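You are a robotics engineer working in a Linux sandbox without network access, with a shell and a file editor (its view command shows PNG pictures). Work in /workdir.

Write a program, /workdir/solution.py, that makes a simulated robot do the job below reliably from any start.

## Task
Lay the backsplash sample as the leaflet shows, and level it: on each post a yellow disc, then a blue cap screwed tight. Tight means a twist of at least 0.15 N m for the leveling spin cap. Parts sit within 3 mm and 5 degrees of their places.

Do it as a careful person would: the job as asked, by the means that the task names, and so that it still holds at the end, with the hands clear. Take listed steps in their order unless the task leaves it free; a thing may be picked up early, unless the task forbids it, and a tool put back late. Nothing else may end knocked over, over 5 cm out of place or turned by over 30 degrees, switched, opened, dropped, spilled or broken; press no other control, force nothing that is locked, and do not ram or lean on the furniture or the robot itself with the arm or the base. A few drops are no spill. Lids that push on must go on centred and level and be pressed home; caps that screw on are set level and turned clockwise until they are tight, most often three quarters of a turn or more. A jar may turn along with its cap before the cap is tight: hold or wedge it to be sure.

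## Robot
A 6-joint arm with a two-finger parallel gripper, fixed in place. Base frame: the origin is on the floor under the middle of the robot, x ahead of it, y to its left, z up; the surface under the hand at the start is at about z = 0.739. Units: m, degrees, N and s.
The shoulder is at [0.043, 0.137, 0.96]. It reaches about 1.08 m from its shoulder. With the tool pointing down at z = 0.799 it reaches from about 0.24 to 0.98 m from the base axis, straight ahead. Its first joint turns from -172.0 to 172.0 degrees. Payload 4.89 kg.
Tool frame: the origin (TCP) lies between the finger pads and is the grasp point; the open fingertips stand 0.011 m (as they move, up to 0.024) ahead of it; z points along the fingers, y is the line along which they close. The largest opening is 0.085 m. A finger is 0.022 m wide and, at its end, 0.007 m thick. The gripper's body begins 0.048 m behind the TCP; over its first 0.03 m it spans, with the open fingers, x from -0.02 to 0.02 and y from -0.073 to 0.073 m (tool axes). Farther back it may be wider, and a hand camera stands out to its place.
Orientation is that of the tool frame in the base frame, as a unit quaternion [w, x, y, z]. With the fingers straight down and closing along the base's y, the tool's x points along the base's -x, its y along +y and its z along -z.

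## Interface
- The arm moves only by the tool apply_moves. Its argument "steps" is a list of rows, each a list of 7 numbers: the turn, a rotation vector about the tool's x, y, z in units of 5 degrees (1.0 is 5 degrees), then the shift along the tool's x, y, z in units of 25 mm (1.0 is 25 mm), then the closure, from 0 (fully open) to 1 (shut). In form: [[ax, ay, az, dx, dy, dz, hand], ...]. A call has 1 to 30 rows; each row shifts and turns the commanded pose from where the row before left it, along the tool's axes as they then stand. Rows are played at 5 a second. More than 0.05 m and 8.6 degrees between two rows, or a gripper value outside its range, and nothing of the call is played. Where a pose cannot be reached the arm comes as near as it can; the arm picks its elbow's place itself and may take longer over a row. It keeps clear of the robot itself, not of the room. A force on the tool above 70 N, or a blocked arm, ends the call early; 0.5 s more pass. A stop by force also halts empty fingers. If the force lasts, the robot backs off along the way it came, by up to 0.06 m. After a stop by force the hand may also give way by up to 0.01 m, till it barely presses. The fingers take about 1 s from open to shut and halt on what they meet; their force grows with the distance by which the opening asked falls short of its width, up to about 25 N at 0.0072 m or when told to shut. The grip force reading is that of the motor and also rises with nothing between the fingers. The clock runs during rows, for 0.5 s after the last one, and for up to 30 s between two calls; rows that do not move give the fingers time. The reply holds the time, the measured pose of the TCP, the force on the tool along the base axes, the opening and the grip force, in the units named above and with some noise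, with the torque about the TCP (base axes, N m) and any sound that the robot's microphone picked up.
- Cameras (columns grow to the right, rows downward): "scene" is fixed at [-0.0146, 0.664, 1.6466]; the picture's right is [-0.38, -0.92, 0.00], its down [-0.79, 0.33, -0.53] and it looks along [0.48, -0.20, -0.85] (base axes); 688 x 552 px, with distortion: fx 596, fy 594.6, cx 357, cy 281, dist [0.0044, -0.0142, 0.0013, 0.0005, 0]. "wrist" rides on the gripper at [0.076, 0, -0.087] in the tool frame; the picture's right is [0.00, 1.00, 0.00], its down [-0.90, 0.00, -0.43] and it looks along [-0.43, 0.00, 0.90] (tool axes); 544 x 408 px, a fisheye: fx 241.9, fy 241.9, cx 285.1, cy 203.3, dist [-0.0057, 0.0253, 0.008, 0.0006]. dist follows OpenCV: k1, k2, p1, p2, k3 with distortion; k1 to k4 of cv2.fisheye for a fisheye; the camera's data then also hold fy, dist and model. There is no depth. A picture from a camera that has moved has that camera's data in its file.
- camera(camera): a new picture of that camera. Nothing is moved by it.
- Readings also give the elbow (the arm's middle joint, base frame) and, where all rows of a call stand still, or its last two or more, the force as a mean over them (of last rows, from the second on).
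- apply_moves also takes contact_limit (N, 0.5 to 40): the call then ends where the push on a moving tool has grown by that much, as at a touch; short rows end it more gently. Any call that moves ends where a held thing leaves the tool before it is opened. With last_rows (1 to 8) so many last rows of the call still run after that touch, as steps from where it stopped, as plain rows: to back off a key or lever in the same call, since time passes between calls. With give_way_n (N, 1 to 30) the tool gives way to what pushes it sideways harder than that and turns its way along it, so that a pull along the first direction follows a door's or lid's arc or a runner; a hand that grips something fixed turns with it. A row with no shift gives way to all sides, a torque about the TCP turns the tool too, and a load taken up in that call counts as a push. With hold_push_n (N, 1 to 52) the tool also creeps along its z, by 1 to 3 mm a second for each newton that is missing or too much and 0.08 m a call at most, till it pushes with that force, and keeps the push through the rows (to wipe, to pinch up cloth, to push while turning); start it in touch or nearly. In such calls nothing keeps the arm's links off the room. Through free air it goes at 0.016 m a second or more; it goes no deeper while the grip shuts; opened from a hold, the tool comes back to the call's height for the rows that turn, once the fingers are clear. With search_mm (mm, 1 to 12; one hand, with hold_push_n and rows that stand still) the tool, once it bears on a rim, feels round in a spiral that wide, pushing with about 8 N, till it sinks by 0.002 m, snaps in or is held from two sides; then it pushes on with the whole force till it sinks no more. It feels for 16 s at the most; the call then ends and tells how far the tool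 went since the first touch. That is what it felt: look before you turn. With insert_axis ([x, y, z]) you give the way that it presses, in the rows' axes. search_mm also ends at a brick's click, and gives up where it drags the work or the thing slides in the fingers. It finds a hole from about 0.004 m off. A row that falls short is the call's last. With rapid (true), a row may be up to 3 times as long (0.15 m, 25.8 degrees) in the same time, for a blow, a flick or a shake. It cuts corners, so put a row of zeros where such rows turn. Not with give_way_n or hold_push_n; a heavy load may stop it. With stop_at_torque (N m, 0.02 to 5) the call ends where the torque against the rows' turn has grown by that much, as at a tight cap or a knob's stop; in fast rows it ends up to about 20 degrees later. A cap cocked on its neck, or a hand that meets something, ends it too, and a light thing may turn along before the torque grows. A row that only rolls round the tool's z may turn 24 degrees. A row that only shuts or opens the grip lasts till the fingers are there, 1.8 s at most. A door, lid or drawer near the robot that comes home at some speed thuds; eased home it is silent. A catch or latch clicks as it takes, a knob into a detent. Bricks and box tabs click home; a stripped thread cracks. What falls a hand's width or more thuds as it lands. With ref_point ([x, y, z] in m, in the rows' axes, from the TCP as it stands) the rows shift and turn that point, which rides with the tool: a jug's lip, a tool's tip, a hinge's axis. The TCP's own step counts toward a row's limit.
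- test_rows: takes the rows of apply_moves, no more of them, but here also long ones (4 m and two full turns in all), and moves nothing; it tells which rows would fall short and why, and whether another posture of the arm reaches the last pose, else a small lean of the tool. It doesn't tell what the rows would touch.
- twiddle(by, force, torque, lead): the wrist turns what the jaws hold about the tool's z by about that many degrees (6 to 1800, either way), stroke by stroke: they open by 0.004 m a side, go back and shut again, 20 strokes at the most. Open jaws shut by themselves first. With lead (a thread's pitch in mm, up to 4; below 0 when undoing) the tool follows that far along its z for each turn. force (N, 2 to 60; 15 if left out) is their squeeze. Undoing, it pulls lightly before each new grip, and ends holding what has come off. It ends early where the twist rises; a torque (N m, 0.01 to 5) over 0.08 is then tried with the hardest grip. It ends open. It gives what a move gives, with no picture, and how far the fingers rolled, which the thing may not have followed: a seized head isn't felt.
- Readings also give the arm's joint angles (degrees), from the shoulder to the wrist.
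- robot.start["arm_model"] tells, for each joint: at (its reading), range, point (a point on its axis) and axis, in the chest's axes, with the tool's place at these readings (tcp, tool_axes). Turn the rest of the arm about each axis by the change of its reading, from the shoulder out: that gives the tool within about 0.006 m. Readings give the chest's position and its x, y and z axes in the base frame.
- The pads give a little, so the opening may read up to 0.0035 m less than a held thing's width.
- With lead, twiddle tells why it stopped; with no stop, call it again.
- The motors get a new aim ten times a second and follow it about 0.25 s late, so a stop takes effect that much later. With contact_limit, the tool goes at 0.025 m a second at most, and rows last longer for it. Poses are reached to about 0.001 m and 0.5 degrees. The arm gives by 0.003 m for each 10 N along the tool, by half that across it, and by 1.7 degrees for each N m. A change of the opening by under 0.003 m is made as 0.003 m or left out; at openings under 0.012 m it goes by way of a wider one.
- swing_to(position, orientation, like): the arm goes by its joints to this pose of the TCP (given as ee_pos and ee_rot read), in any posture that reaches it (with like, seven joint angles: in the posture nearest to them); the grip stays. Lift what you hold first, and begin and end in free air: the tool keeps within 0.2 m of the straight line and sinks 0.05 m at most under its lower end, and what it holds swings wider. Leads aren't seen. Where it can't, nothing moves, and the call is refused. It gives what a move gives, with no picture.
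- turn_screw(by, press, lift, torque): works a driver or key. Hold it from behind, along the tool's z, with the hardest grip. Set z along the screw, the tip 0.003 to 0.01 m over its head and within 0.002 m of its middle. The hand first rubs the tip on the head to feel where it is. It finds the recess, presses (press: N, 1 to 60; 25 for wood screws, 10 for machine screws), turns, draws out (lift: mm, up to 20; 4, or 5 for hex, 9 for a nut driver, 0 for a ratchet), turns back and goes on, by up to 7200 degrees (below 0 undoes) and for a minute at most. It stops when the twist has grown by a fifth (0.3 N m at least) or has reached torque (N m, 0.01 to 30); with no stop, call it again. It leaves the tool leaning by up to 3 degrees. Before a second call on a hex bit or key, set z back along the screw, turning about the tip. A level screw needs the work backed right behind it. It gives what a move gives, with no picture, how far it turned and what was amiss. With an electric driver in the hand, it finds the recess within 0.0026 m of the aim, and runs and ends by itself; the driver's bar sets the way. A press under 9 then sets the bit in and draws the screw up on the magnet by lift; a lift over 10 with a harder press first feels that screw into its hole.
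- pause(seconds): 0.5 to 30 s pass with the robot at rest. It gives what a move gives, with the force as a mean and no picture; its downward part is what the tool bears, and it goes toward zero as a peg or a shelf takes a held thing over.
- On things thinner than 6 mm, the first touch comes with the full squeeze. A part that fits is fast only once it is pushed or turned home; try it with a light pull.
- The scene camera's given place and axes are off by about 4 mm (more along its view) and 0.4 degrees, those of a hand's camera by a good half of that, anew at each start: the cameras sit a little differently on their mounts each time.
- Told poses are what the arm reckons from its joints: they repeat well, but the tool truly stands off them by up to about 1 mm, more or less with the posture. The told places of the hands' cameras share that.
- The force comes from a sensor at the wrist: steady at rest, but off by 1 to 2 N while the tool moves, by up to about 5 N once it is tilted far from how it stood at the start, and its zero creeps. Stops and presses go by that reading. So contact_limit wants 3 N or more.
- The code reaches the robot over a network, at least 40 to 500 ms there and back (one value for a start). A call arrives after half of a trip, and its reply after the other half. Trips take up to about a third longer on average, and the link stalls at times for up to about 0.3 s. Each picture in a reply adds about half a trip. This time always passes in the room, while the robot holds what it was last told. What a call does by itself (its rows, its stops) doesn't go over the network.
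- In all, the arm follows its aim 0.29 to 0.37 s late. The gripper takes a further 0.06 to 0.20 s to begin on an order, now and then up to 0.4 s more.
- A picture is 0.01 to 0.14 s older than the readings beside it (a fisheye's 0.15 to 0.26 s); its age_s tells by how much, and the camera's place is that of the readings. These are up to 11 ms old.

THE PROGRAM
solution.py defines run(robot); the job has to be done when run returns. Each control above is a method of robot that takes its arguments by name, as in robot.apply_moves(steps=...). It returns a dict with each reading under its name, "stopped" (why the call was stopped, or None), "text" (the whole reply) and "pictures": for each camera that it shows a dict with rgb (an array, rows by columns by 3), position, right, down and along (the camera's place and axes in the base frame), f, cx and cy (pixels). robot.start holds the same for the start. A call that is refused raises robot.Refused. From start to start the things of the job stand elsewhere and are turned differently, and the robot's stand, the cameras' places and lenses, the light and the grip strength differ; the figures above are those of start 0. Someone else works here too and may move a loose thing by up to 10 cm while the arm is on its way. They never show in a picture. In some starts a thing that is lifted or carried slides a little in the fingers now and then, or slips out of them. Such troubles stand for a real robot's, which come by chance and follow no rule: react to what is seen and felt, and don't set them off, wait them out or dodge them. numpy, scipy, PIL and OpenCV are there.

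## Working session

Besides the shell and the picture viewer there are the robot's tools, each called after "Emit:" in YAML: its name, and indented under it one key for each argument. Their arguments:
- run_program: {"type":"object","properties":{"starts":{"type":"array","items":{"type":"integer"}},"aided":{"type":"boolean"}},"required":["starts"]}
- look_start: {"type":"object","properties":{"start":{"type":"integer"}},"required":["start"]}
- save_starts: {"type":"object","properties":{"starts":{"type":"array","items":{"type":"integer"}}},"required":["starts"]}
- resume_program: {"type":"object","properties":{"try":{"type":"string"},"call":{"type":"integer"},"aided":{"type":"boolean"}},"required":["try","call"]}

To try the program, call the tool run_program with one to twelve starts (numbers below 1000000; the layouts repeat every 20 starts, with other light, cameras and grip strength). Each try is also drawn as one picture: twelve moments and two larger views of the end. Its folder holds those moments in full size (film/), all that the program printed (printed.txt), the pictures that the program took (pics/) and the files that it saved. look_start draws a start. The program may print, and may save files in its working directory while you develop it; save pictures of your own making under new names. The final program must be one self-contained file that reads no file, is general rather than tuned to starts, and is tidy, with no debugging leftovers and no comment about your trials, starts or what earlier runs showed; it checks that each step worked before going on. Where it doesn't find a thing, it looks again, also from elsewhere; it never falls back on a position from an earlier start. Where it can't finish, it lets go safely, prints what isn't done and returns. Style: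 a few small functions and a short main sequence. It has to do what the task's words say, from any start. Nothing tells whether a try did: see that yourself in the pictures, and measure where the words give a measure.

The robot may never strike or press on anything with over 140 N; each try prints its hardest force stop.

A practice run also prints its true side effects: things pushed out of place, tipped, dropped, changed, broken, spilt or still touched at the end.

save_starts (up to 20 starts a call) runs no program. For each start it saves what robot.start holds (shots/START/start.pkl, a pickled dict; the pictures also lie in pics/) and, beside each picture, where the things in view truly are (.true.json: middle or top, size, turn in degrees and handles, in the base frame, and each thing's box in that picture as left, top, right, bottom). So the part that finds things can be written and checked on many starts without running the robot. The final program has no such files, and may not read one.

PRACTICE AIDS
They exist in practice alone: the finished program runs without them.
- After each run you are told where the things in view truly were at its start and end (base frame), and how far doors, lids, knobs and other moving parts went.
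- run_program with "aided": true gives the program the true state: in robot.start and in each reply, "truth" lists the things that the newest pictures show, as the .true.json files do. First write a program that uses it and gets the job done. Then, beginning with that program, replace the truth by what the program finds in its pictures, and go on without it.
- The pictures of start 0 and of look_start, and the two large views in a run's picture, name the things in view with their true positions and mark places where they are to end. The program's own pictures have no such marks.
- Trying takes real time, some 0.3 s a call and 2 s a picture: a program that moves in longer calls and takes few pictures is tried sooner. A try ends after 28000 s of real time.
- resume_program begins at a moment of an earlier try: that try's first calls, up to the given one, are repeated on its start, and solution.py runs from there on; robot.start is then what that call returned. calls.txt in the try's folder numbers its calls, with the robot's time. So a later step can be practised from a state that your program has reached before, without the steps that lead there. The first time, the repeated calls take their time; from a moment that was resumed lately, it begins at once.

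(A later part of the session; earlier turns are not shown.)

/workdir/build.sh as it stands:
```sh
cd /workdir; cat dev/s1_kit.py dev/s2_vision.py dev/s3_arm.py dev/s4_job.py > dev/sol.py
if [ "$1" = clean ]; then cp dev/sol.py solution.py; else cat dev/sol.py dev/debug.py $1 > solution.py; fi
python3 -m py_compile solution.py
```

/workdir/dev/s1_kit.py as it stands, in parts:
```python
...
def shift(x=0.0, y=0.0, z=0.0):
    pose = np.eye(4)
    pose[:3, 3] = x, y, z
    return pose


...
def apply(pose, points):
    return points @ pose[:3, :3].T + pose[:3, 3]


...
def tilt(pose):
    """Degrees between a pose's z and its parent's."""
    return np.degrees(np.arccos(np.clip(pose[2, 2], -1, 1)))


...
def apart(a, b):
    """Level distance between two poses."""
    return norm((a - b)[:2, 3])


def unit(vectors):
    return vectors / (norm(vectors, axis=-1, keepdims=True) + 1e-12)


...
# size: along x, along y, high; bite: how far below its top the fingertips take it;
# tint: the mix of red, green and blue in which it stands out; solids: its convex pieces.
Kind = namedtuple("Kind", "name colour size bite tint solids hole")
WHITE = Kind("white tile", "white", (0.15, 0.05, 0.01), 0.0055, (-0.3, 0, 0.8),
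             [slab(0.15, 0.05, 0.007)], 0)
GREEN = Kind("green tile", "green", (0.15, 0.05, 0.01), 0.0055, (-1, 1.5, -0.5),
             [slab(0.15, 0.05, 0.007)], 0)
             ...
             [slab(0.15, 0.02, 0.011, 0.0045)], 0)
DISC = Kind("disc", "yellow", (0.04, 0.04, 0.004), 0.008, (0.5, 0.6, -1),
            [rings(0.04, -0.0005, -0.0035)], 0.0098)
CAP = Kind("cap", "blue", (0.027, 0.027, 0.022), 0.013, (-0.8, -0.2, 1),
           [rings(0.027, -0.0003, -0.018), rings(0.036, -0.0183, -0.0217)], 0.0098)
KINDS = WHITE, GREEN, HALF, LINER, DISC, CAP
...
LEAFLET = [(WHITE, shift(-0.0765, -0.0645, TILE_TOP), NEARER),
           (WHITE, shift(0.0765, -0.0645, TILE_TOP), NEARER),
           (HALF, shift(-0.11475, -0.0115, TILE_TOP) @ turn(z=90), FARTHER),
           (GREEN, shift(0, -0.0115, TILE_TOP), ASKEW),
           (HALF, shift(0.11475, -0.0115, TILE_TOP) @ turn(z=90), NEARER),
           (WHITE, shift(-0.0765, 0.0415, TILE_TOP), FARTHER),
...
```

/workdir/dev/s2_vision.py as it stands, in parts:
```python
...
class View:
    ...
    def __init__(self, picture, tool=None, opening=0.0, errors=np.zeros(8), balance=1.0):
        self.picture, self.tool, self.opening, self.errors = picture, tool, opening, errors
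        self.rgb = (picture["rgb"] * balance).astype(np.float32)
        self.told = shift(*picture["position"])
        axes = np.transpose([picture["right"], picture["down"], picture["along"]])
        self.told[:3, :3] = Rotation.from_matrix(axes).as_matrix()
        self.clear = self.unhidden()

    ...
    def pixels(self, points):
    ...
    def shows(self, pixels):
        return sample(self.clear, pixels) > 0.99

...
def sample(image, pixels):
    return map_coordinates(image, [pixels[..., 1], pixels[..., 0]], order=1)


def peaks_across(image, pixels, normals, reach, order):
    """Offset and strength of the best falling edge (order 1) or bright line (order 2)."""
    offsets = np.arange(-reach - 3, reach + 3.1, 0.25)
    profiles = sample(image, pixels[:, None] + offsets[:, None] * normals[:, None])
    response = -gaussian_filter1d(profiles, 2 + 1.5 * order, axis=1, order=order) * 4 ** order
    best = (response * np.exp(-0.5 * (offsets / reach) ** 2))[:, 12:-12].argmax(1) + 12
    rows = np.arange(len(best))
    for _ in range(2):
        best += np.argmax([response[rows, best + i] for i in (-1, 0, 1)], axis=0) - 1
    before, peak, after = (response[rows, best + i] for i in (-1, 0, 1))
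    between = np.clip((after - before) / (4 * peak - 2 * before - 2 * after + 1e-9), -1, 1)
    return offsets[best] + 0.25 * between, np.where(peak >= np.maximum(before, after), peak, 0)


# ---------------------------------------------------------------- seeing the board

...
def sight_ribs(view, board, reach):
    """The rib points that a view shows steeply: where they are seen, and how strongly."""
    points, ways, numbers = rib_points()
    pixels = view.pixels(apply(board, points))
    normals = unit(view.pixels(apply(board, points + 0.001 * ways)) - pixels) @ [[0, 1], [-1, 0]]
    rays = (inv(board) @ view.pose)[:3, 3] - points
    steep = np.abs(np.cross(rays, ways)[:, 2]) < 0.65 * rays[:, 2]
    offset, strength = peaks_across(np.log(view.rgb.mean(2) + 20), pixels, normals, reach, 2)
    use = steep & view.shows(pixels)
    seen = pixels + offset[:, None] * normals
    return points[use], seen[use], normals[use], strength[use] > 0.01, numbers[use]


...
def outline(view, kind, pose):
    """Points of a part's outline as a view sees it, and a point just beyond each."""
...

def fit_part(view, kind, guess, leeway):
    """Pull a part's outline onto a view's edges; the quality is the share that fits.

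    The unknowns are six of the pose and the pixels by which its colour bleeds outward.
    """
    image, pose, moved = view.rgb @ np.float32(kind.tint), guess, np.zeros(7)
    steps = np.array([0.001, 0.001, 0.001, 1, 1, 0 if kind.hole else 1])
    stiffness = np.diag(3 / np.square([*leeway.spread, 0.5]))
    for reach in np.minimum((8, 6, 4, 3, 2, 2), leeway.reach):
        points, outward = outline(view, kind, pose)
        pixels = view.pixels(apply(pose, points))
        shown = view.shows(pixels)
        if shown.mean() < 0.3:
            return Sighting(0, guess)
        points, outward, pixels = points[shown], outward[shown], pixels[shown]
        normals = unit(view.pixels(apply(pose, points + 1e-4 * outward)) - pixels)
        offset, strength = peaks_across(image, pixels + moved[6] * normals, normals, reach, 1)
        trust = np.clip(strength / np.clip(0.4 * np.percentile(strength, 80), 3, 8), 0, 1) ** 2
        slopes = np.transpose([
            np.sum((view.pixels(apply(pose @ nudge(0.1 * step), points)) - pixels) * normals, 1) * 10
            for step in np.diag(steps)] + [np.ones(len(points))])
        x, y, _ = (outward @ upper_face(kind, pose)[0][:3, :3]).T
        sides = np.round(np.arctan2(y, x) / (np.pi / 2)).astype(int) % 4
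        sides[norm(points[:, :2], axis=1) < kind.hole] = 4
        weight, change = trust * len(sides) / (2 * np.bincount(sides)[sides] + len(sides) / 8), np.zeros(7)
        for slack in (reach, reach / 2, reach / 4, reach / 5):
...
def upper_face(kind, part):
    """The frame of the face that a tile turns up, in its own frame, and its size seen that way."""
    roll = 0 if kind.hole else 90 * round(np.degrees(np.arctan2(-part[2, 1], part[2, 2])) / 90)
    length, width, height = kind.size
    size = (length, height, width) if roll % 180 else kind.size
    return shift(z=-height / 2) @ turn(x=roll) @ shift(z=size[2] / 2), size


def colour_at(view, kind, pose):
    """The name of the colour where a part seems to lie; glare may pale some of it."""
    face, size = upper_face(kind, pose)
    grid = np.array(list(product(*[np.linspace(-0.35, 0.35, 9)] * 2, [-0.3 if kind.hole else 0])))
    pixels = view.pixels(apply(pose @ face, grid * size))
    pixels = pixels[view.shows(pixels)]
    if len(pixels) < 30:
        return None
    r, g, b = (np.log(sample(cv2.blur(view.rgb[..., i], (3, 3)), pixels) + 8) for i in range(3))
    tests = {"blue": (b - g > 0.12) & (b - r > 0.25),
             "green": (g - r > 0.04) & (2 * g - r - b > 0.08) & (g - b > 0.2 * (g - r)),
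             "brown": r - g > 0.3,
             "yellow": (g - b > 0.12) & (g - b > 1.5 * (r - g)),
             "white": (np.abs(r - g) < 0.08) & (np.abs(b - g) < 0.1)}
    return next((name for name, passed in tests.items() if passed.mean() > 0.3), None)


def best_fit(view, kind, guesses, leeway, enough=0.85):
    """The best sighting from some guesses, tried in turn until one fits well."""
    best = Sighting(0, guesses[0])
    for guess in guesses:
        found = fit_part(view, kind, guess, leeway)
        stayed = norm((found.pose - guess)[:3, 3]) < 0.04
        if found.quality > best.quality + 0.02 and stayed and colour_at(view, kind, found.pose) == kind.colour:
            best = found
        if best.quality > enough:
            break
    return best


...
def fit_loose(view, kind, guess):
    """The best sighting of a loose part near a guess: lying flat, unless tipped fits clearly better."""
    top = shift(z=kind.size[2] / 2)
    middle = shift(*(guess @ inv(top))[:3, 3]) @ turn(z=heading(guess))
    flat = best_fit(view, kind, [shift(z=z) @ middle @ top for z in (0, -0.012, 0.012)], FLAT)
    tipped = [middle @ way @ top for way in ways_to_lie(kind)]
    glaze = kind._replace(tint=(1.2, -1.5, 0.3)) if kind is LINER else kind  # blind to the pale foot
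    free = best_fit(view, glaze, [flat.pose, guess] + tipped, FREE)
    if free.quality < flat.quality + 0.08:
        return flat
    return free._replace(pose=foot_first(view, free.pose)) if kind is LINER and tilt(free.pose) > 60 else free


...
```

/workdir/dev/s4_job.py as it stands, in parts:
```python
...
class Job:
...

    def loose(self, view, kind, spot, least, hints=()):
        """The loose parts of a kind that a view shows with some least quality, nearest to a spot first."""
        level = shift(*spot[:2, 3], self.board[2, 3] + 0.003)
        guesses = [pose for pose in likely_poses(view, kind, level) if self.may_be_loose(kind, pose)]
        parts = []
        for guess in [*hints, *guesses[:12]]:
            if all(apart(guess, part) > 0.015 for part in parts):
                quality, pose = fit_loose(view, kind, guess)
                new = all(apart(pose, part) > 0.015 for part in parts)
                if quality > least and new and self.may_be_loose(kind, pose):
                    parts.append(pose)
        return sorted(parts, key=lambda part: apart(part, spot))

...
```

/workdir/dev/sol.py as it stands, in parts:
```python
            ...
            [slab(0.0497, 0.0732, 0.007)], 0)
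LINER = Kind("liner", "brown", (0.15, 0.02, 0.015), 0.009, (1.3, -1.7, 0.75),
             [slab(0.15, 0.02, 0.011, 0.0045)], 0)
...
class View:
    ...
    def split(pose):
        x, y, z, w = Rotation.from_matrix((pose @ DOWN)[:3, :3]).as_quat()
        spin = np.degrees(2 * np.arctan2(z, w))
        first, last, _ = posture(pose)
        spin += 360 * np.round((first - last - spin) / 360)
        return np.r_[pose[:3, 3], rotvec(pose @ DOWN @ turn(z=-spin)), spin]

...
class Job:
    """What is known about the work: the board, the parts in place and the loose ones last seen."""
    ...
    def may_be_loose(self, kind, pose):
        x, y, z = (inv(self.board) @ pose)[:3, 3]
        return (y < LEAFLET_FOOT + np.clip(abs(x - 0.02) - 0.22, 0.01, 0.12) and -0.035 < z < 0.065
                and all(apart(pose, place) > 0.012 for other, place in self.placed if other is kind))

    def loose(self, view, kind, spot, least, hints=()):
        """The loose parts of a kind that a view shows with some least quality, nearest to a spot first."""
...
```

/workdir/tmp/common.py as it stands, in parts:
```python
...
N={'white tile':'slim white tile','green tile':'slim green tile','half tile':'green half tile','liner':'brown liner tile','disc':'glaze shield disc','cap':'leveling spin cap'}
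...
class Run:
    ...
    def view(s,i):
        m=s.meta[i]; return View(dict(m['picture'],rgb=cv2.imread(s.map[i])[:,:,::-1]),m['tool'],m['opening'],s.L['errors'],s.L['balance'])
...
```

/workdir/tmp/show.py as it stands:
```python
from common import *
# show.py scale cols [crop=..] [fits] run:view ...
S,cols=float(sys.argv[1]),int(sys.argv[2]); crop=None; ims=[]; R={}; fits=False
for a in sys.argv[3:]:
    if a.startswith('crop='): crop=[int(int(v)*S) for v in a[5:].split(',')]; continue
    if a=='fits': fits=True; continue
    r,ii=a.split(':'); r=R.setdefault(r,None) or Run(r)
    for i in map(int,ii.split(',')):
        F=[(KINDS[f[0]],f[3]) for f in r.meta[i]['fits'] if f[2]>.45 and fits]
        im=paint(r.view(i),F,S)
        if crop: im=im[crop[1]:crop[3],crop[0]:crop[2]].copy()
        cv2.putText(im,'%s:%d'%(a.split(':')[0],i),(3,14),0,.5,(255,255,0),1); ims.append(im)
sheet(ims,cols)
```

```bash
cd /workdir && cat > tmp/ev5.py <<'E'
from common import *
import sol
from collections import defaultdict
from multiprocessing import Pool
def one(n):
    r=Run(n); out=[]; j=Job.__new__(Job); j.board=r.B; f0=sol.fit_loose; got=[]
    def f(v,k,g): s=f0(v,k,g); got.append(s); return s
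    sol.fit_loose=f
    for i,m in enumerate(r.meta):
        w=m['where'].split('/')[-1]
        if w not in('look_at','approach') or not m['truth'] or (n=='13.1' and i>84): continue
        v=r.view(i)
        for kind in ([KINDS[m['kind']]] if m['kind'] else KINDS.values()):
            T=[t for t in m['truth'] if t['name']==N[kind.name]]; mid=lambda p:apply(p,np.array([0,0,-kind.size[2]/2]))
            j.placed=[(k,r.B@p) for k,p,_ in LEAFLET[:m.get('done',17)] if 'done' in m or k is kind and any(norm(t['centre']-mid(r.B@p))<.003 for t in T)]
            got.clear(); j.loose(v,kind,v.tool,.7); G=[s for s in got if j.may_be_loose(kind,s.pose)]
            for t in T:
                P=shift(*t['centre'])
                if apart(P,v.tool)<(.04 if w=='approach' else .17) and j.may_be_loose(kind,P) and v.shows(v.pixels(P[None,:3,3]))[0]:
                    out.append((kind.name,'true',w,'%s:%d'%(n,i),max([s.quality for s in G if norm(mid(s.pose)-t['centre'])<.02]+[0]),(inv(r.B)@P)[:3,3]*1000,t['tilt']))
            for s in G:
                if s.quality>.5 and not any(norm(mid(s.pose)-t['centre'])<.035 for t in T): out.append((kind.name,'false',w,'%s:%d'%(n,i),s.quality,(inv(r.B)@s.pose)[:3,3]*1000,tilt(s.pose)))
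    sol.fit_loose=f0
    return out
if __name__=='__main__':
    with Pool(2) as p: R=[x for o in p.map(one,sys.argv[1:],1) for x in o]
    for k in KINDS:
        q=np.sort([x[4] for x in R if x[:2]==(k,'true')]); print(k,len(q),'true q: lowest',q[:6],'median %.2f'%np.median(q))
        for x in R:
            if x[0]==k and (x[1]=='true')!=(x[4]>(.7 if x[1]=='true' else .6)): print('    ',x[1],x[2],x[3],'%.2f'%x[4],x[5].round(),'tilt %d'%x[6])
E
python3 - <<'E'
s=open('dev/s2_vision.py').read()
old=s[s.index('def peaks_across('):s.index('# ---------------------------------------------------------------- seeing the board')]
new='''def profiles_across(view, pixels, normals, reach):
    """Colours along short lines, at quarter pixels, and the offsets at which they lie."""
    offsets = np.arange(-reach - 3, reach + 3.1, 0.25)
    lines = pixels[:, None] + offsets[:, None] * normals[:, None]
    return np.dstack([sample(view.rgb[..., i], lines) for i in range(3)]), offsets


def peaks(profiles, offsets, order):
    """Offset and strength of each profile's best falling edge (order 1) or bright line (order 2)."""
    response = -gaussian_filter1d(profiles, 2 + 1.5 * order, axis=1, order=order) * 4 ** order
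    best = (response * np.exp(-0.5 * (offsets / offsets[12]) ** 2))[:, 12:-12].argmax(1) + 12
    rows = np.arange(len(best))
    for _ in range(2):
        best += np.argmax([response[rows, best + i] for i in (-1, 0, 1)], axis=0) - 1
    before, peak, after = (response[rows, best + i] for i in (-1, 0, 1))
    between = np.clip((after - before) / (4 * peak - 2 * before - 2 * after + 1e-9), -1, 1)
    return offsets[best] + 0.25 * between, np.where(peak >= np.maximum(before, after), peak, 0)


'''
s=s.replace(old,new)
s=s.replace('''    offset, strength = peaks_across(np.log(view.rgb.mean(2) + 20), pixels, normals, reach, 2)
''','''    colours, offsets = profiles_across(view, pixels, normals, reach)
    offset, strength = peaks(np.log(colours.mean(2) + 20), offsets, 2)
''')
s=s.replace("image, pose, moved = view.rgb @ np.float32(kind.tint), guess, np.zeros(7)","pose, moved = guess, np.zeros(7)")
s=s.replace('''        offset, strength = peaks_across(image, pixels + moved[6] * normals, normals, reach, 1)
''','''        offset, strength = edges_near(view, kind, pixels + moved[6] * normals, normals, reach)
''')
s=s.replace("[*leeway.spread, 0.5]","[*leeway.spread, BLEED]")
s=s.replace('''def fit_part(''','''BLEED=0.1
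def edges_near(view, kind, pixels, normals, reach):
    """Edges are sought in the kind's tint from afar, and from close by in whatever colours meet there."""
    colours, offsets = profiles_across(view, pixels, normals, reach)
    if reach > 3:
        return peaks(colours @ kind.tint, offsets, 1)
    inside, outside = (colours[:, np.abs(offsets - at) <= 0.75].mean(1) for at in (-2.25, 2.25))
    return peaks(np.sum(colours * unit(inside - outside)[:, None], 2), offsets, 1)


def fit_part(''')
open('dev/s2_new.py','w').write(s)
E
R="9 10 12.9 13.1 13.11 13.4 13.7 13.19 13.5"; time python3 tmp/ev5.py $R; cp dev/s2_vision.py dev/s2_old.py; cp dev/s2_new.py dev/s2_vision.py; sed -i 's/rings(0.027, -0.0003, -0.018), rings(0.036, /rings(0.0268, -0.0003, -0.018), rings(0.0357, /' dev/s1_kit.py; sh build.sh; echo NEW; python3 tmp/ev5.py $R; python3 tmp/ev3.py 8 10 12.4 12.9 13.1 13.11 13.7 13.19 13.5 -v | grep -v " far "
```

```text
white tile 47 true q: lowest [0.3  0.98 0.98 0.98 0.98 0.98] median 0.99
     false look_at 13.11:10 0.63 [91. 90. -4.] tilt 34
     false look_at 13.4:8 0.90 [-103.   37.   28.] tilt 0
     false look_at 13.4:9 0.65 [90. 91. -5.] tilt 33
     false approach 13.4:10 0.81 [-92.  41.  24.] tilt 0
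     false approach 13.4:11 0.89 [-90.  41.  22.] tilt 0
     false approach 13.4:11 0.75 [-80.  41.  18.] tilt 4
     false look_at 13.4:12 0.94 [ 68. -60.  23.] tilt 4
     false approach 13.4:13 0.73 [ 75. -64.  18.] tilt 5
     false look_at 13.4:14 0.95 [77. 38. 12.] tilt 0
     false look_at 13.4:14 0.65 [-229.  -82.   10.] tilt 3
     false approach 13.4:15 0.88 [74. 41. 19.] tilt 1
     false look_at 13.4:16 0.73 [  1. -11.  10.] tilt 0
     false look_at 13.7:9 0.67 [ 83.  91. -15.] tilt 42
     false look_at 13.19:8 0.63 [-71.  91. -17.] tilt 45
     false look_at 13.19:9 0.68 [ 84.  91. -12.] tilt 42
     true look_at 13.5:9 0.30 [-280.  -82.    0.] tilt 0
green tile 14 true q: lowest [0.62 0.88 0.9  0.92 0.94 0.95] median 0.98
     true look_at 13.1:24 0.62 [  59. -230.  -18.] tilt 0
     false look_at 13.4:9 0.61 [288. 158.   6.] tilt 0
half tile 18 true q: lowest [0.9  0.93 0.95 0.95 0.95 0.96] median 0.97
liner 40 true q: lowest [0.   0.3  0.3  0.3  0.32 0.34] median 0.87
     true approach 9:6 0.39 [  87. -229.  -14.] tilt 90
     true approach 9:9 0.34 [  87. -231.  -14.] tilt 90
     true approach 9:12 0.32 [  87. -231.  -14.] tilt 90
     true approach 9:14 0.68 [  87. -231.  -14.] tilt 90
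     true approach 9:15 0.30 [  87. -231.  -14.] tilt 90
     true approach 9:18 0.62 [  89. -230.  -14.] tilt 90
     true approach 9:21 0.30 [  88. -230.  -14.] tilt 90
     true approach 9:24 0.00 [  88. -230.  -14.] tilt 90
     true approach 9:27 0.35 [  86. -231.  -14.] tilt 90
     true approach 13.11:39 0.30 [-280.  193.    4.] tilt 0
disc 50 true q: lowest [0.   0.   0.   0.82 0.87 0.89] median 0.96
     false approach 10:11 0.67 [-199. -101.   14.] tilt 22
     false approach 10:23 0.80 [-177.   94.   -1.] tilt 19
     false approach 13.1:54 0.63 [-687.  102.    5.] tilt 24
     false approach 13.1:58 0.84 [-694.  177.    1.] tilt 25
     false approach 13.1:62 0.63 [-692.  256.    1.] tilt 25
     true look_at 13.11:9 0.00 [-406.  -67.   -1.] tilt 0
     true look_at 13.11:9 0.00 [-405.   83.   -1.] tilt 0
     false approach 13.11:48 0.64 [-199. -101.   14.] tilt 23
     true look_at 13.11:63 0.00 [-405.   83.   -1.] tilt 0
cap 41 true q: lowest [0.53 0.6  0.82 0.87 0.87 0.88] median 0.96
     false look_at 9:1 0.99 [342.  63.   7.] tilt 0
     false look_at 10:1 0.98 [341.  63.   6.] tilt 0
     false approach 10:27 0.95 [341.  62.  10.] tilt 0
     false look_at 10:39 0.97 [-119.  -38.   30.] tilt 0
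     false look_at 10:40 0.96 [-121.  -39.   29.] tilt 0
     false look_at 10:41 0.97 [-119.  -35.   29.] tilt 0
     false look_at 10:44 0.95 [-118.  -39.   30.] tilt 0
     false look_at 10:53 0.95 [-119.  -39.   29.] tilt 0
     false look_at 12.9:9 0.75 [448.  15.  -1.] tilt 29
     false approach 13.1:70 0.71 [449.  13.   2.] tilt 23
     false look_at 13.1:82 0.76 [453.  10.  -3.] tilt 23
     true look_at 13.11:10 0.53 [438.   1.  -4.] tilt 35
     false look_at 13.11:10 0.95 [393. 234.  -3.] tilt 28
     false look_at 13.11:77 0.89 [393. 231.  -5.] tilt 30
     false approach 13.11:78 0.93 [391. 229.   3.] tilt 29
     false look_at 13.11:80 0.94 [393. 232.  -6.] tilt 30
     false approach 13.11:81 0.73 [393. 229.   1.] tilt 29
     false look_at 13.11:84 0.97 [  60. -222.  -13.] tilt 0
     false approach 13.11:85 0.94 [  61. -223.   -6.] tilt 0
     false look_at 13.11:89 0.98 [-38.  16.  25.] tilt 0
     false look_at 13.11:90 0.98 [-38.  12.  24.] tilt 0
     false look_at 13.11:91 0.96 [-38.  20.  25.] tilt 0
     true look_at 13.11:93 0.60 [439.   2.  -4.] tilt 33
     false look_at 13.11:99 0.97 [-41.  18.  25.] tilt 0
     false look_at 13.11:100 0.95 [-43.  15.  24.] tilt 0
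     false look_at 13.4:9 0.95 [443. 227.  -5.] tilt 30
     false look_at 13.7:9 0.98 [430. 202.   2.] tilt 0
     false look_at 13.19:9 0.94 [361. 239.  -7.] tilt 28
     false look_at 13.5:10 0.97 [385. 208.  -0.] tilt 0
NEW
white tile 47 true q: lowest [0.3  0.95 0.96 0.96 0.96 0.97] median 0.99
     false look_at 12.9:8 0.65 [-85.  92. -17.] tilt 45
     false look_at 12.9:9 0.61 [82. 92. -7.] tilt 32
     false look_at 13.11:9 0.82 [-73.  95. -13.] tilt 31
     false look_at 13.4:8 0.89 [-104.   37.   30.] tilt 0
     false look_at 13.4:8 0.78 [-85.  92. -19.] tilt 45
     false look_at 13.4:9 0.72 [ 85.  94. -11.] tilt 34
     false approach 13.4:10 0.85 [-92.  41.  24.] tilt 0
     false approach 13.4:11 0.89 [-90.  41.  23.] tilt 0
     false approach 13.4:11 0.62 [-90.  -6.  18.] tilt 19
     false approach 13.4:11 0.89 [-90.  41.  23.] tilt 0
     false look_at 13.4:12 0.97 [ 72. -61.  13.] tilt 0
     false approach 13.4:13 0.78 [ 74. -63.  24.] tilt 9
     false look_at 13.4:14 0.92 [80. 30. 29.] tilt 0
     false approach 13.4:15 0.83 [74. 41. 20.] tilt 2
     false look_at 13.4:16 0.63 [-230.   77.   14.] tilt 13
     false look_at 13.4:16 0.92 [ 3. -9. 16.] tilt 0
     false look_at 13.7:9 0.79 [ 80.  92. -18.] tilt 43
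     false look_at 13.7:32 0.77 [113. 234.   4.] tilt 13
     false look_at 13.19:8 0.85 [-66.  93. -25.] tilt 45
     false look_at 13.19:9 0.78 [ 84.  91. -10.] tilt 44
     true look_at 13.5:9 0.30 [-280.  -82.    0.] tilt 0
green tile 14 true q: lowest [0.88 0.9  0.93 0.93 0.94 0.95] median 0.96
     false look_at 9:1 0.61 [158. -13.  21.] tilt 4
     false look_at 9:1 0.61 [158. -13.  21.] tilt 4
     false look_at 10:1 0.63 [158. -13.  20.] tilt 5
     false look_at 12.9:9 0.63 [209.  86. -12.] tilt 8
     false look_at 12.9:9 0.60 [275.  85.  -8.] tilt 10
     false look_at 13.1:9 0.60 [213.  81.  -5.] tilt 12
     false look_at 13.1:24 0.70 [-165.   13.  -17.] tilt 5
     false look_at 13.4:9 0.77 [290. 160.   8.] tilt 8
     false look_at 13.4:9 0.65 [209.  86. -14.] tilt 9
     false look_at 13.7:9 0.61 [209.  83.  -7.] tilt 0
     false look_at 13.19:9 0.68 [208.  87. -13.] tilt 8
     false look_at 13.5:10 0.61 [209.  83.  -6.] tilt 0
half tile 18 true q: lowest [0.86 0.87 0.87 0.87 0.88 0.88] median 0.93
liner 40 true q: lowest [0.3  0.38 0.4  0.52 0.52 0.64] median 0.80
     false look_at 9:0 0.65 [-137.  131.    9.] tilt 0
     false look_at 9:5 0.76 [ -8. 140. -27.] tilt 11
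     false look_at 9:5 0.77 [ -7. 130. -20.] tilt 12
     false look_at 9:5 0.75 [  3. 101.   1.] tilt 15
     false approach 9:6 0.60 [  95. -195.  -25.] tilt 90
     false look_at 9:8 0.65 [ -8. 117. -13.] tilt 81
     true approach 9:9 0.38 [  87. -231.  -14.] tilt 90
     true approach 9:11 0.67 [  87. -231.  -14.] tilt 90
     true approach 9:12 0.52 [  87. -231.  -14.] tilt 90
     true approach 9:14 0.52 [  87. -231.  -14.] tilt 90
     false look_at 9:17 0.70 [ -2. 130. -21.] tilt 16
     false look_at 9:17 0.66 [ 5. 65.  5.] tilt 88
     true approach 9:18 0.68 [  89. -230.  -14.] tilt 90
     false look_at 9:20 0.63 [  2. 127. -18.] tilt 11
     false look_at 9:20 0.64 [ 0. 70.  0.] tilt 84
     false look_at 9:23 0.76 [ -7. 128. -19.] tilt 14
     false look_at 9:23 0.76 [ 3. 96.  4.] tilt 18
     false look_at 9:26 0.71 [  2. 111.  -7.] tilt 14
     false look_at 9:26 0.69 [ -1. 108.  -4.] tilt 15
     true approach 9:27 0.40 [  86. -231.  -14.] tilt 90
     false look_at 10:0 0.71 [-113.   77.   27.] tilt 98
     false look_at 10:6 0.70 [-22. 117. -24.] tilt 109
     false look_at 10:6 0.71 [-16. 110.  -6.] tilt 16
     false look_at 10:6 0.80 [  5. 102.  -0.] tilt 18
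     true look_at 13.1:8 0.64 [-280.  142.    4.] tilt 0
     true look_at 13.11:9 0.66 [-281.  143.    4.] tilt 0
     true approach 13.11:39 0.68 [-281.  143.    4.] tilt 0
     true approach 13.11:39 0.30 [-280.  193.    4.] tilt 0
     false look_at 13.7:8 0.71 [-354.  199.   -2.] tilt 4
     true look_at 13.19:8 0.68 [-280.  144.    4.] tilt 0
     true look_at 13.19:8 0.66 [-280.  194.    4.] tilt 0
     false look_at 13.19:8 0.67 [-239.  183.    9.] tilt 93
disc 50 true q: lowest [0.   0.   0.   0.85 0.89 0.9 ] median 0.96
     false approach 10:11 0.80 [-198. -101.   13.] tilt 22
     false approach 10:23 0.82 [-176.   94.   -2.] tilt 19
     false approach 13.1:50 0.77 [-193. -100.   10.] tilt 21
     false approach 13.1:54 0.78 [-182.  -93.    2.] tilt 21
     false approach 13.1:54 0.75 [-695.  114.    0.] tilt 22
     false approach 13.1:62 0.79 [-691.  252.    1.] tilt 25
     true look_at 13.11:9 0.00 [-406.  -67.   -1.] tilt 0
     true look_at 13.11:9 0.00 [-405.   83.   -1.] tilt 0
     false approach 13.11:48 0.65 [-177.  -94.   -1.] tilt 22
     false look_at 13.11:62 0.60 [-188.   -2.   -0.] tilt 13
     true look_at 13.11:63 0.00 [-405.   83.   -1.] tilt 0
cap 41 true q: lowest [0.83 0.85 0.88 0.88 0.88 0.89] median 0.95
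     false look_at 9:1 0.94 [341.  61.  12.] tilt 0
     false look_at 10:1 0.95 [341.  61.  11.] tilt 0
     false approach 10:27 0.93 [341.  61.  11.] tilt 0
     false look_at 10:39 0.87 [-117.  -38.   34.] tilt 0
     false look_at 10:40 0.93 [-118.  -39.   34.] tilt 0
     false look_at 10:41 0.92 [-116.  -38.   34.] tilt 0
     false look_at 10:42 0.68 [-103.  -34.    3.] tilt 43
     false look_at 10:44 0.92 [-117.  -39.   33.] tilt 0
     false look_at 10:53 0.89 [-117.  -39.   33.] tilt 0
     false look_at 12.9:9 0.92 [446.  14.   4.] tilt 30
     false approach 12.9:22 0.88 [451.  11.   0.] tilt 24
     false look_at 13.1:9 0.89 [448.  14.   3.] tilt 24
     false approach 13.1:70 0.80 [448.  13.   3.] tilt 20
     false look_at 13.1:79 0.86 [454.   9.  -5.] tilt 18
     false look_at 13.1:82 0.88 [452.  11.  -3.] tilt 19
     false look_at 13.11:10 0.91 [393. 239.  -9.] tilt 26
     false approach 13.11:76 0.89 [391. 228.   3.] tilt 30
     false look_at 13.11:77 0.90 [392. 230.  -2.] tilt 30
     false approach 13.11:78 0.84 [391. 228.   4.] tilt 29
     false approach 13.11:79 0.87 [391. 229.   2.] tilt 29
     false look_at 13.11:80 0.93 [392. 229.  -1.] tilt 30
     false approach 13.11:81 0.85 [392. 228.   3.] tilt 30
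     false approach 13.11:82 0.83 [391. 228.   3.] tilt 29
     false look_at 13.11:84 0.98 [  60. -224.   -4.] tilt 0
     false approach 13.11:85 0.96 [  60. -224.   -2.] tilt 0
     false look_at 13.11:89 0.93 [-38.  15.  34.] tilt 0
     false look_at 13.11:90 0.92 [-38.  14.  34.] tilt 0
     false look_at 13.11:91 0.94 [-38.  19.  28.] tilt 0
     false look_at 13.11:92 0.64 [ -2.  11. -16.] tilt 93
     false look_at 13.11:99 0.90 [-40.  17.  30.] tilt 0
     false look_at 13.11:100 0.89 [-40.  15.  32.] tilt 0
     false look_at 13.4:9 0.97 [442. 225.  -3.] tilt 30
     false look_at 13.7:9 0.97 [428. 199.   6.] tilt 0
     false look_at 13.19:9 0.95 [360. 240.  -8.] tilt 31
     false look_at 13.5:10 0.96 [384. 202.   6.] tilt 0
   green tile hand 8:28 [ 0.67 -0.11  0.09  0.43  0.08]
   disc hand 10:16 [ 0.63  0.6   0.21 -0.34  0.7 ]
   half tile hand 12.4:16 [ 0.69 -1.57 -0.45  1.32  0.72]
   disc hand 12.4:23 [ 0.7  -0.85 -0.46  0.49  0.05]
   half tile hand 12.9:16 [ 0.7  -1.44  0.24  0.21  2.36]
   liner hand 13.1:47 [ 0.57 -0.4  -0.15 -0.22  0.24]
   disc hand 13.1:55 [ 0.69  1.38 -0.28 -1.64  0.69]
   disc hand 13.1:56 [ 0.59  2.39 -0.59 -2.1   4.29]
   cap hand 13.1:67 [ 0.86  2.39 -0.29 -2.26  0.53]
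   cap hand 13.1:72 [ 0.66  1.1  -0.17 -1.44  1.94]
   green tile hand 13.11:25 [ 0.65  0.72  0.29 -0.08  0.39]
   liner hover 13.11:39 [ 0.68  1.8   0.42 -1.57  0.  ]
   liner hand 13.11:41 [ 0.66  0.86  0.1  -2.43  0.44]
   liner hand 13.11:45 [0.68 1.56 0.95 2.87 3.88]
   cap hand 13.11:73 [ 0.88  2.1  -0.64 -3.55  0.21]
   cap hand 13.11:96 [ 0.81  3.02  0.07 -4.08  0.04]
   cap hand 13.11:97 [ 0.67  2.84 -0.86 -3.63  0.17]
   half tile hand 13.19:19 [ 0.9  -2.12  0.12  0.22  0.36]
   half tile hand 13.19:20 [ 0.79  0.67 -0.25  1.05  9.28]
   green tile hand 13.19:24 [ 0.67 -0.6  -0.97 -0.49  0.07]
cap         hand    20 mean [ 0.88  1.09 -0.19 -1.23  0.3 ] sd [0.09 0.95 0.44 1.41 0.41] minq 0.66 max [3.02 0.86 4.08 1.94]
cap         hover   12 mean [ 0.95  0.55 -0.17 -0.19  0.  ] sd [0.02 0.49 0.44 0.91 0.  ] minq 0.90 max [1.24 0.84 1.92 0.01]
disc        hand    27 mean [ 0.83  0.63 -0.3  -0.76  0.4 ] sd [0.1  0.76 0.46 0.89 0.78] minq 0.59 max [2.39 1.17 2.1  4.29]
disc        hover   17 mean [ 0.92  0.35 -0.22  0.27  0.  ] sd [0.03 0.7  0.27 1.03 0.  ] minq 0.85 max [1.66 0.7  1.81 0.  ]
green tile  hand    11 mean [ 0.77  0.12 -0.14  0.02  0.17] sd [0.08 0.4  0.57 0.6  0.09] minq 0.65 max [0.91 0.97 1.18 0.39]
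green tile  hover    6 mean [ 0.92  0.46 -0.15 -0.1   0.01] sd [0.03 0.79 0.44 0.82 0.  ] minq 0.88 max [1.53 0.94 1.27 0.02]
half tile   hand    23 mean [ 0.83 -0.61 -0.12 -0.27  0.82] sd [0.07 0.75 0.51 0.65 1.86] minq 0.69 max [2.12 1.41 1.39 9.28]
half tile   hover   12 mean [ 0.92 -0.29 -0.16  1.43  2.63] sd [0.04 0.98 0.44 0.99 1.96] minq 0.86 max [1.62 1.   3.15 4.97]
liner       hand    12 mean [ 0.76  0.14 -0.01  0.12  0.59] sd [0.09 0.78 0.39 1.28 1.  ] minq 0.57 max [1.56 0.95 2.87 3.88]
liner       hover    8 mean [ 0.82  0.48  0.18 -1.03  0.  ] sd [0.08 1.07 0.35 1.45 0.  ] minq 0.68 max [1.8  0.93 3.02 0.01]
white tile  hand    38 mean [ 0.95  0.07 -0.04  0.3   0.21] sd [0.05 0.36 0.43 0.57 0.13] minq 0.75 max [1.22 1.28 1.45 0.6 ]
white tile  hover   21 mean [ 0.99 -0.06 -0.15  0.69  0.  ] sd [0.   0.34 0.48 0.53 0.  ] minq 0.97 max [0.85 1.28 1.53 0.01]
real	1m23.430s
user	2m32.848s
sys	0m4.262s
```

```bash
cd /workdir && python3 - <<'E'
s=open('dev/s2_vision.py').read()
s=s.replace("BLEED=0.1\n","").replace("[*leeway.spread, BLEED]","[*leeway.spread, 0.15 if kind.hole else 0.5]")
s=s.replace('''    """Edges are sought in the kind's tint from afar, and from close by in whatever colours meet there."""''','''    """Edges are sought in the kind's tint; those of a plain part, once near, in the colours that meet there."""''')
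s=s.replace("    if reach > 3:\n        return peaks(colours @ kind.tint, offsets, 1)","    if reach > 3 or not kind.hole:\n        return peaks(tinted(colours, kind), offsets, 1)")
s=s.replace("view.rgb @ np.float32(kind.tint)","tinted(view.rgb, kind)")
s=s.replace('''def edges_near(''','''def tinted(colours, kind):
    """How much colours lean toward a kind's; dark brown shows in ratios rather than differences."""
    return (100 * np.log(colours + 15) if kind.colour == "brown" else colours) @ np.float32(kind.tint)


def edges_near(''')
open('dev/s2_vision.py','w').write(s)
s=open('tmp/ev5.py').read()
s=s.replace("            T=[t for t in m['truth']","            if kind.name not in os.environ.get('K',kind.name): continue\n            T=[t for t in m['truth']").replace("import sol","import sol,os")
s=s[:s.index("    for k in KINDS:\n        q=")]+'''    for k in KINDS:
        T=sorted([x for x in R if x[:2]==(k,'true')],key=lambda x:x[4]); F=sorted([x for x in R if x[:2]==(k,'false') and not(k=='cap' and x[4]>.8)],key=lambda x:-x[4])
        if T: print(k,len(T),'mean %.2f'%np.mean([x[4] for x in T]),'low',' '.join('%s=%.2f'%(x[3],x[4]) for x in T[:8] if x[4]<.75),'| false %d'%sum(x[4]>.6 for x in F),' '.join('%s=%.2f@%d,%d,%d/%d'%(x[3],x[4],*x[5],x[6]) for x in F[:3]))
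'''
open('tmp/ev5.py','w').write(s)
E
R="9 10 12.9 13.1 13.11 13.4 13.7 13.19 13.5"; for t in "(1.3, -1.7, 0.75)" "(1.4, -1.4, 0)" "(1.3, -1.7, 0.4)" "(1.3, -1.8, 0.7)" "(1.2, -1.9, 0.6)"; do sh build.sh; sed -i "s/(1.3, -1.7, 0.75)/$t/" dev/sol.py; echo $t; K=liner python3 tmp/ev5.py $R;  python3 tmp/ev3.py 8 10 13.1 13.11 | grep "liner  *h"; done; sh build.sh; python3 tmp/show.py 1 3 13.11:9,63 9:9
```

```text
(1.3, -1.7, 0.75)
liner 40 mean 0.78 low 13.11:39=0.30 9:12=0.35 9:15=0.42 9:24=0.46 9:9=0.48 9:14=0.49 9:6=0.55 9:27=0.59 | false 0 9:0=0.54@-142,135,12/95
liner       hand    12 mean [0.75 0.09 0.05 0.09 0.37] sd [0.27 0.48 0.31 0.66 0.32] minq 0.00 max [1.09 0.6  1.38 1.32]
liner       hover    8 mean [ 0.88  1.09  0.23 -1.01  0.  ] sd [0.1  1.8  0.39 1.62 0.  ] minq 0.68 max [4.97 0.85 4.77 0.  ]
(1.4, -1.4, 0)
liner 40 mean 0.74 low 9:21=0.25 13.11:39=0.30 9:9=0.33 9:15=0.42 9:24=0.43 9:12=0.50 9:10=0.56 9:18=0.56 | false 0 13.11:40=0.58@-341,191,20/6 9:0=0.56@-132,132,6/94 10:0=0.53@-135,128,13/95
liner       hand    12 mean [ 0.75  0.2   0.05 -0.51  0.23] sd [0.09 0.56 0.3  0.63 0.11] minq 0.51 max [1.2  0.58 1.96 0.37]
liner       hover    8 mean [ 0.79  0.53  0.33 -0.27  1.25] sd [0.06 0.56 0.54 1.84 1.91] minq 0.69 max [1.46 0.98 3.24 5.67]
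(1.3, -1.7, 0.4)
liner 40 mean 0.78 low 9:18=0.26 9:12=0.30 13.11:39=0.30 9:14=0.65 9:6=0.65 9:27=0.66 9:9=0.67 13.1:42=0.68 | false 0 9:0=0.54@-139,136,9/95 10:0=0.53@-135,128,13/95
liner       hand    12 mean [ 0.79  0.21  0.06 -0.44  0.24] sd [0.07 0.56 0.3  0.62 0.12] minq 0.63 max [1.21 0.62 1.88 0.41]
liner       hover    8 mean [ 0.78  0.56  0.31 -0.78  0.  ] sd [0.06 0.54 0.52 1.03 0.  ] minq 0.68 max [1.3  0.94 2.31 0.  ]
(1.3, -1.8, 0.7)
liner 40 mean 0.79 low 9:6=0.00 13.11:39=0.00 9:15=0.42 9:27=0.65 9:14=0.66 9:18=0.67 9:12=0.69 9:9=0.71 | false 0 9:0=0.54@-142,135,12/95
liner       hand    12 mean [ 0.81  0.26  0.05 -0.19  0.24] sd [0.09 0.49 0.28 0.63 0.13] minq 0.65 max [1.2  0.48 1.58 0.48]
liner       hover    8 mean [ 0.9   0.47  0.29 -0.33  0.  ] sd [0.06 0.75 0.44 0.65 0.  ] minq 0.79 max [1.58 0.99 1.64 0.  ]
(1.2, -1.9, 0.6)
liner 40 mean 0.79 low 13.11:39=0.30 9:24=0.43 9:27=0.62 9:12=0.63 9:6=0.66 9:14=0.66 13.1:42=0.68 9:9=0.69 | false 0 13.1:8=0.59@-311,154,-8/0 9:0=0.56@-132,132,6/94 10:0=0.53@-135,128,13/95
liner       hand    12 mean [ 0.78  0.09  0.06 -0.41  0.37] sd [0.09 0.69 0.31 0.65 0.38] minq 0.54 max [1.24 0.65 1.84 1.52]
liner       hover    8 mean [ 0.77  0.56  0.37 -0.71  0.  ] sd [0.06 0.54 0.58 0.99 0.  ] minq 0.68 max [1.27 1.02 2.46 0.  ]
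```

View /workdir/tmp/a.png

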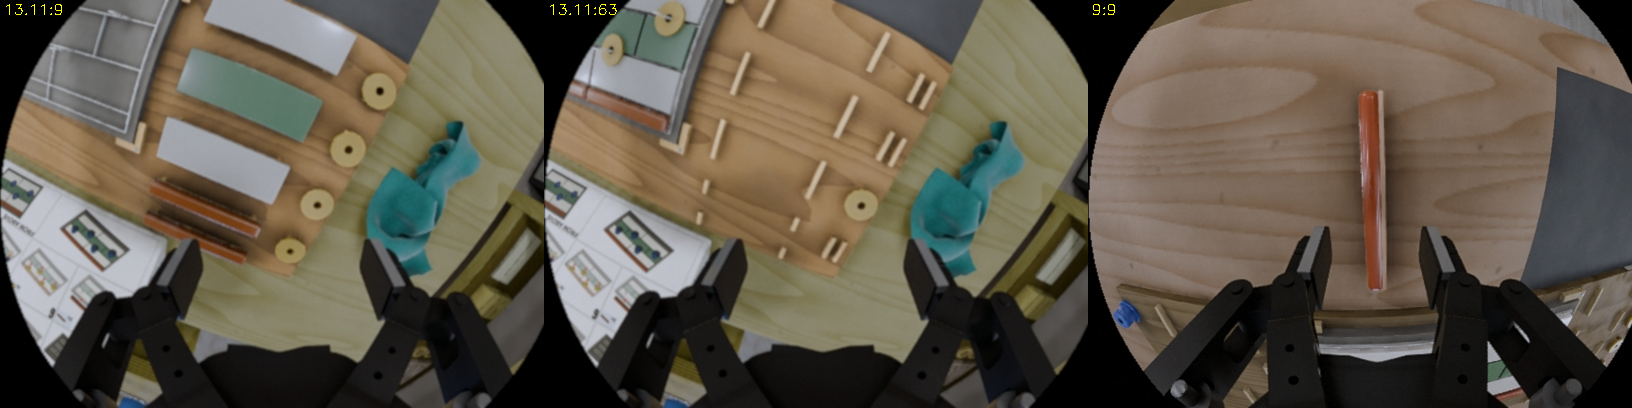

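```bash
cd /workdir && python3 - <<'E'
s=open('dev/s1_kit.py').read()
s=s.replace("(1.3, -1.7, 0.75)","[(1.3, -1.8, 0.7)]").replace("(0.5, 0.6, -1)","[(-0.5, 1.5, -0.8), (1, 0, -0.8)]")
for t in ("(-0.3, 0, 0.8)","(-1, 1.5, -0.5)","(-0.8, -0.2, 1)"): s=s.replace(t,"["+t+"]")
s=s.replace("bite tint solids","bite tints solids").replace("# tint: the mix of red, green and blue in which it stands out","# tints: mixes of red, green and blue in all of which it is high")
open('dev/s1_kit.py','w').write(s)
s=open('dev/s2_vision.py').read()
s=s.replace('''    return (100 * np.log(colours + 15) if kind.colour == "brown" else colours) @ np.float32(kind.tint)
''','''    levels = 100 * np.log(colours + 15) if kind.colour == "brown" else colours
    return np.min(levels @ np.float32(kind.tints).T, -1)
''')
s=s.replace("tint=(1.2, -1.5, 0.3)","tints=[(1.2, -1.5, 0.3)]")
old=s[s.index('def colour_at('):s.index('def best_fit')]
new='''def colour_at(view, kind, pose):
    """The name of the colour where a part seems to lie; glare may pale some of it."""
    face, size = upper_face(kind, pose)
    grid = np.array(list(product(*[np.linspace(-0.35, 0.35, 9)] * 2, [-0.3 if kind.hole else 0])))
    pixels = view.pixels(apply(pose @ face, grid * size))
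    pixels = pixels[view.shows(pixels)]
    if len(pixels) < 30:
        return None
    r, g, b = (np.log(sample(view.smooth[..., i], pixels) + 8) for i in range(3))
    tests = {"blue": (b - g > 0.12) & (b - r > 0.25),
             "green": (g - r > 0.04) & (2 * g - r - b > 0.08) & (g - b > 0.2 * (g - r)),
             "brown": r - g > 0.3,
             "yellow": (g - b > 0.12) & (g - b > 1.5 * (r - g)),
             "white": (np.abs(r - g) < 0.08) & (np.abs(b - g) < 0.1)}
    return next((name for name, passed in tests.items() if passed.mean() > 0.3), None)


def hollow(view, kind, pose):
    """Whether an outline is a bright frame round a dark middle, as an empty pocket is."""
    points, outward = outline(view, kind, pose)
    pixels = view.pixels(apply(pose, points - np.multiply.outer([0.001, 0.002, 0.01], outward)))
    *rim, middle = sample(view.rgb[..., 1], pixels[:, view.shows(pixels).all(0)]) + 1
    return np.mean(middle < 0.85 * np.max(rim, 0)) > 0.5


'''
s=s.replace(old,new)
s=s.replace('''        if found.quality > best.quality + 0.02 and stayed and colour_at(view, kind, found.pose) == kind.colour:
            best = found
''','''        if (found.quality > best.quality + 0.02 and stayed and colour_at(view, kind, found.pose) == kind.colour
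                and not (kind is WHITE and hollow(view, kind, found.pose))):
            best = found
''')
s=s.replace('''        self.told = shift(''','''        self.smooth = cv2.blur(self.rgb, (3, 3))
        self.told = shift(''')
open('dev/s2_vision.py','w').write(s)
s=open('dev/s4_job.py').read()
s=s.replace('''    def loose(self,''','''    def sunken(self, kind, pose):
        """Whether a pose would put a part well into the board or the table."""
        x, y, z = apply(inv(self.board) @ pose, np.vstack(kind.solids)).T
        return np.any(z < np.where((np.abs(x) < 0.15) & (np.abs(y) < 0.09), -0.012, -0.042))

    def loose(self,''')
s=s.replace("and new and self.may_be_loose(kind, pose):","and new and self.may_be_loose(kind, pose) and not self.sunken(kind, pose):")
open('dev/s4_job.py','w').write(s)
E
sh build.sh; R="9 10 12.9 12.4 13.1 13.11 13.4 13.7 13.19 13.5"; python3 tmp/ev5.py $R; python3 tmp/ev3.py 8 10 12.4 12.9 13.1 13.11 13.7 13.19 13.5 | grep "^disc\|^cap\|^white"
```

```text
white tile 52 mean 0.98 low 13.5:9=0.30 | false 5 13.4:12=0.85@75,-64,7/0 13.4:16=0.73@1,-11,10/0 13.4:9=0.65@89,90,-4/33
green tile 15 mean 0.93 low 13.1:24=0.62 | false 2 13.4:9=0.61@287,158,6/0 12.4:9=0.60@287,158,5/0 12.9:9=0.56@273,83,-7/13
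half tile 20 mean 0.96 low  | false 0 
liner 41 mean 0.79 low 9:6=0.00 13.11:39=0.00 9:15=0.42 9:27=0.65 9:14=0.66 9:18=0.67 9:12=0.69 9:9=0.71 | false 0 9:0=0.54@-142,135,12/95
disc 62 mean 0.95 low  | false 9 13.11:56=0.96@-171,94,-1/26 13.1:50=0.83@-177,-95,0/19 10:23=0.83@-176,94,-1/19
cap 44 mean 0.94 low  | false 2 10:42=0.67@-102,-34,2/43 13.11:92=0.64@-1,11,-15/93 12.9:8=0.57@-541,-47,-14/42
cap         far     26 mean [ 0.87  0.12 -0.63 -5.06 12.53] sd [ 0.18  3.45  4.74  6.42 32.09] minq 0.35 max [  8.65  14.49  25.97 107.91]
cap         hand    20 mean [ 0.88  1.09 -0.19 -1.23  0.3 ] sd [0.08 0.94 0.44 1.41 0.42] minq 0.66 max [3.02 0.86 4.09 1.99]
cap         hover   12 mean [ 0.95  0.6  -0.17 -0.28  0.  ] sd [0.02 0.51 0.44 0.92 0.  ] minq 0.90 max [1.3  0.84 2.   0.01]
disc        far     36 mean [ 0.96  0.68  0.22 -1.02  0.  ] sd [0.01 1.51 1.   2.   0.  ] minq 0.93 max [5.18 4.37 5.59 0.  ]
disc        hand    27 mean [ 0.84  0.6  -0.29 -0.71  0.4 ] sd [0.1  0.83 0.46 0.99 0.78] minq 0.58 max [2.37 1.17 2.07 4.3 ]
disc        hover   17 mean [ 0.92  0.37 -0.22  0.23  0.  ] sd [0.02 0.7  0.27 1.   0.  ] minq 0.87 max [1.68 0.7  1.84 0.  ]
white tile  far     35 mean [ 0.91  0.09 -0.19  0.91  0.  ] sd [0.22 0.77 0.74 1.35 0.  ] minq 0.30 max [2.9  2.24 3.83 0.01]
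white tile  hand    38 mean [ 0.94  0.1  -0.01  0.32  0.24] sd [0.07 0.49 0.46 0.55 0.18] minq 0.70 max [1.28 1.25 1.52 1.09]
white tile  hover   21 mean [ 0.99 -0.04 -0.15  0.59  0.  ] sd [0.   0.33 0.48 0.49 0.  ] minq 0.98 max [0.8  1.29 1.55 0.01]
```

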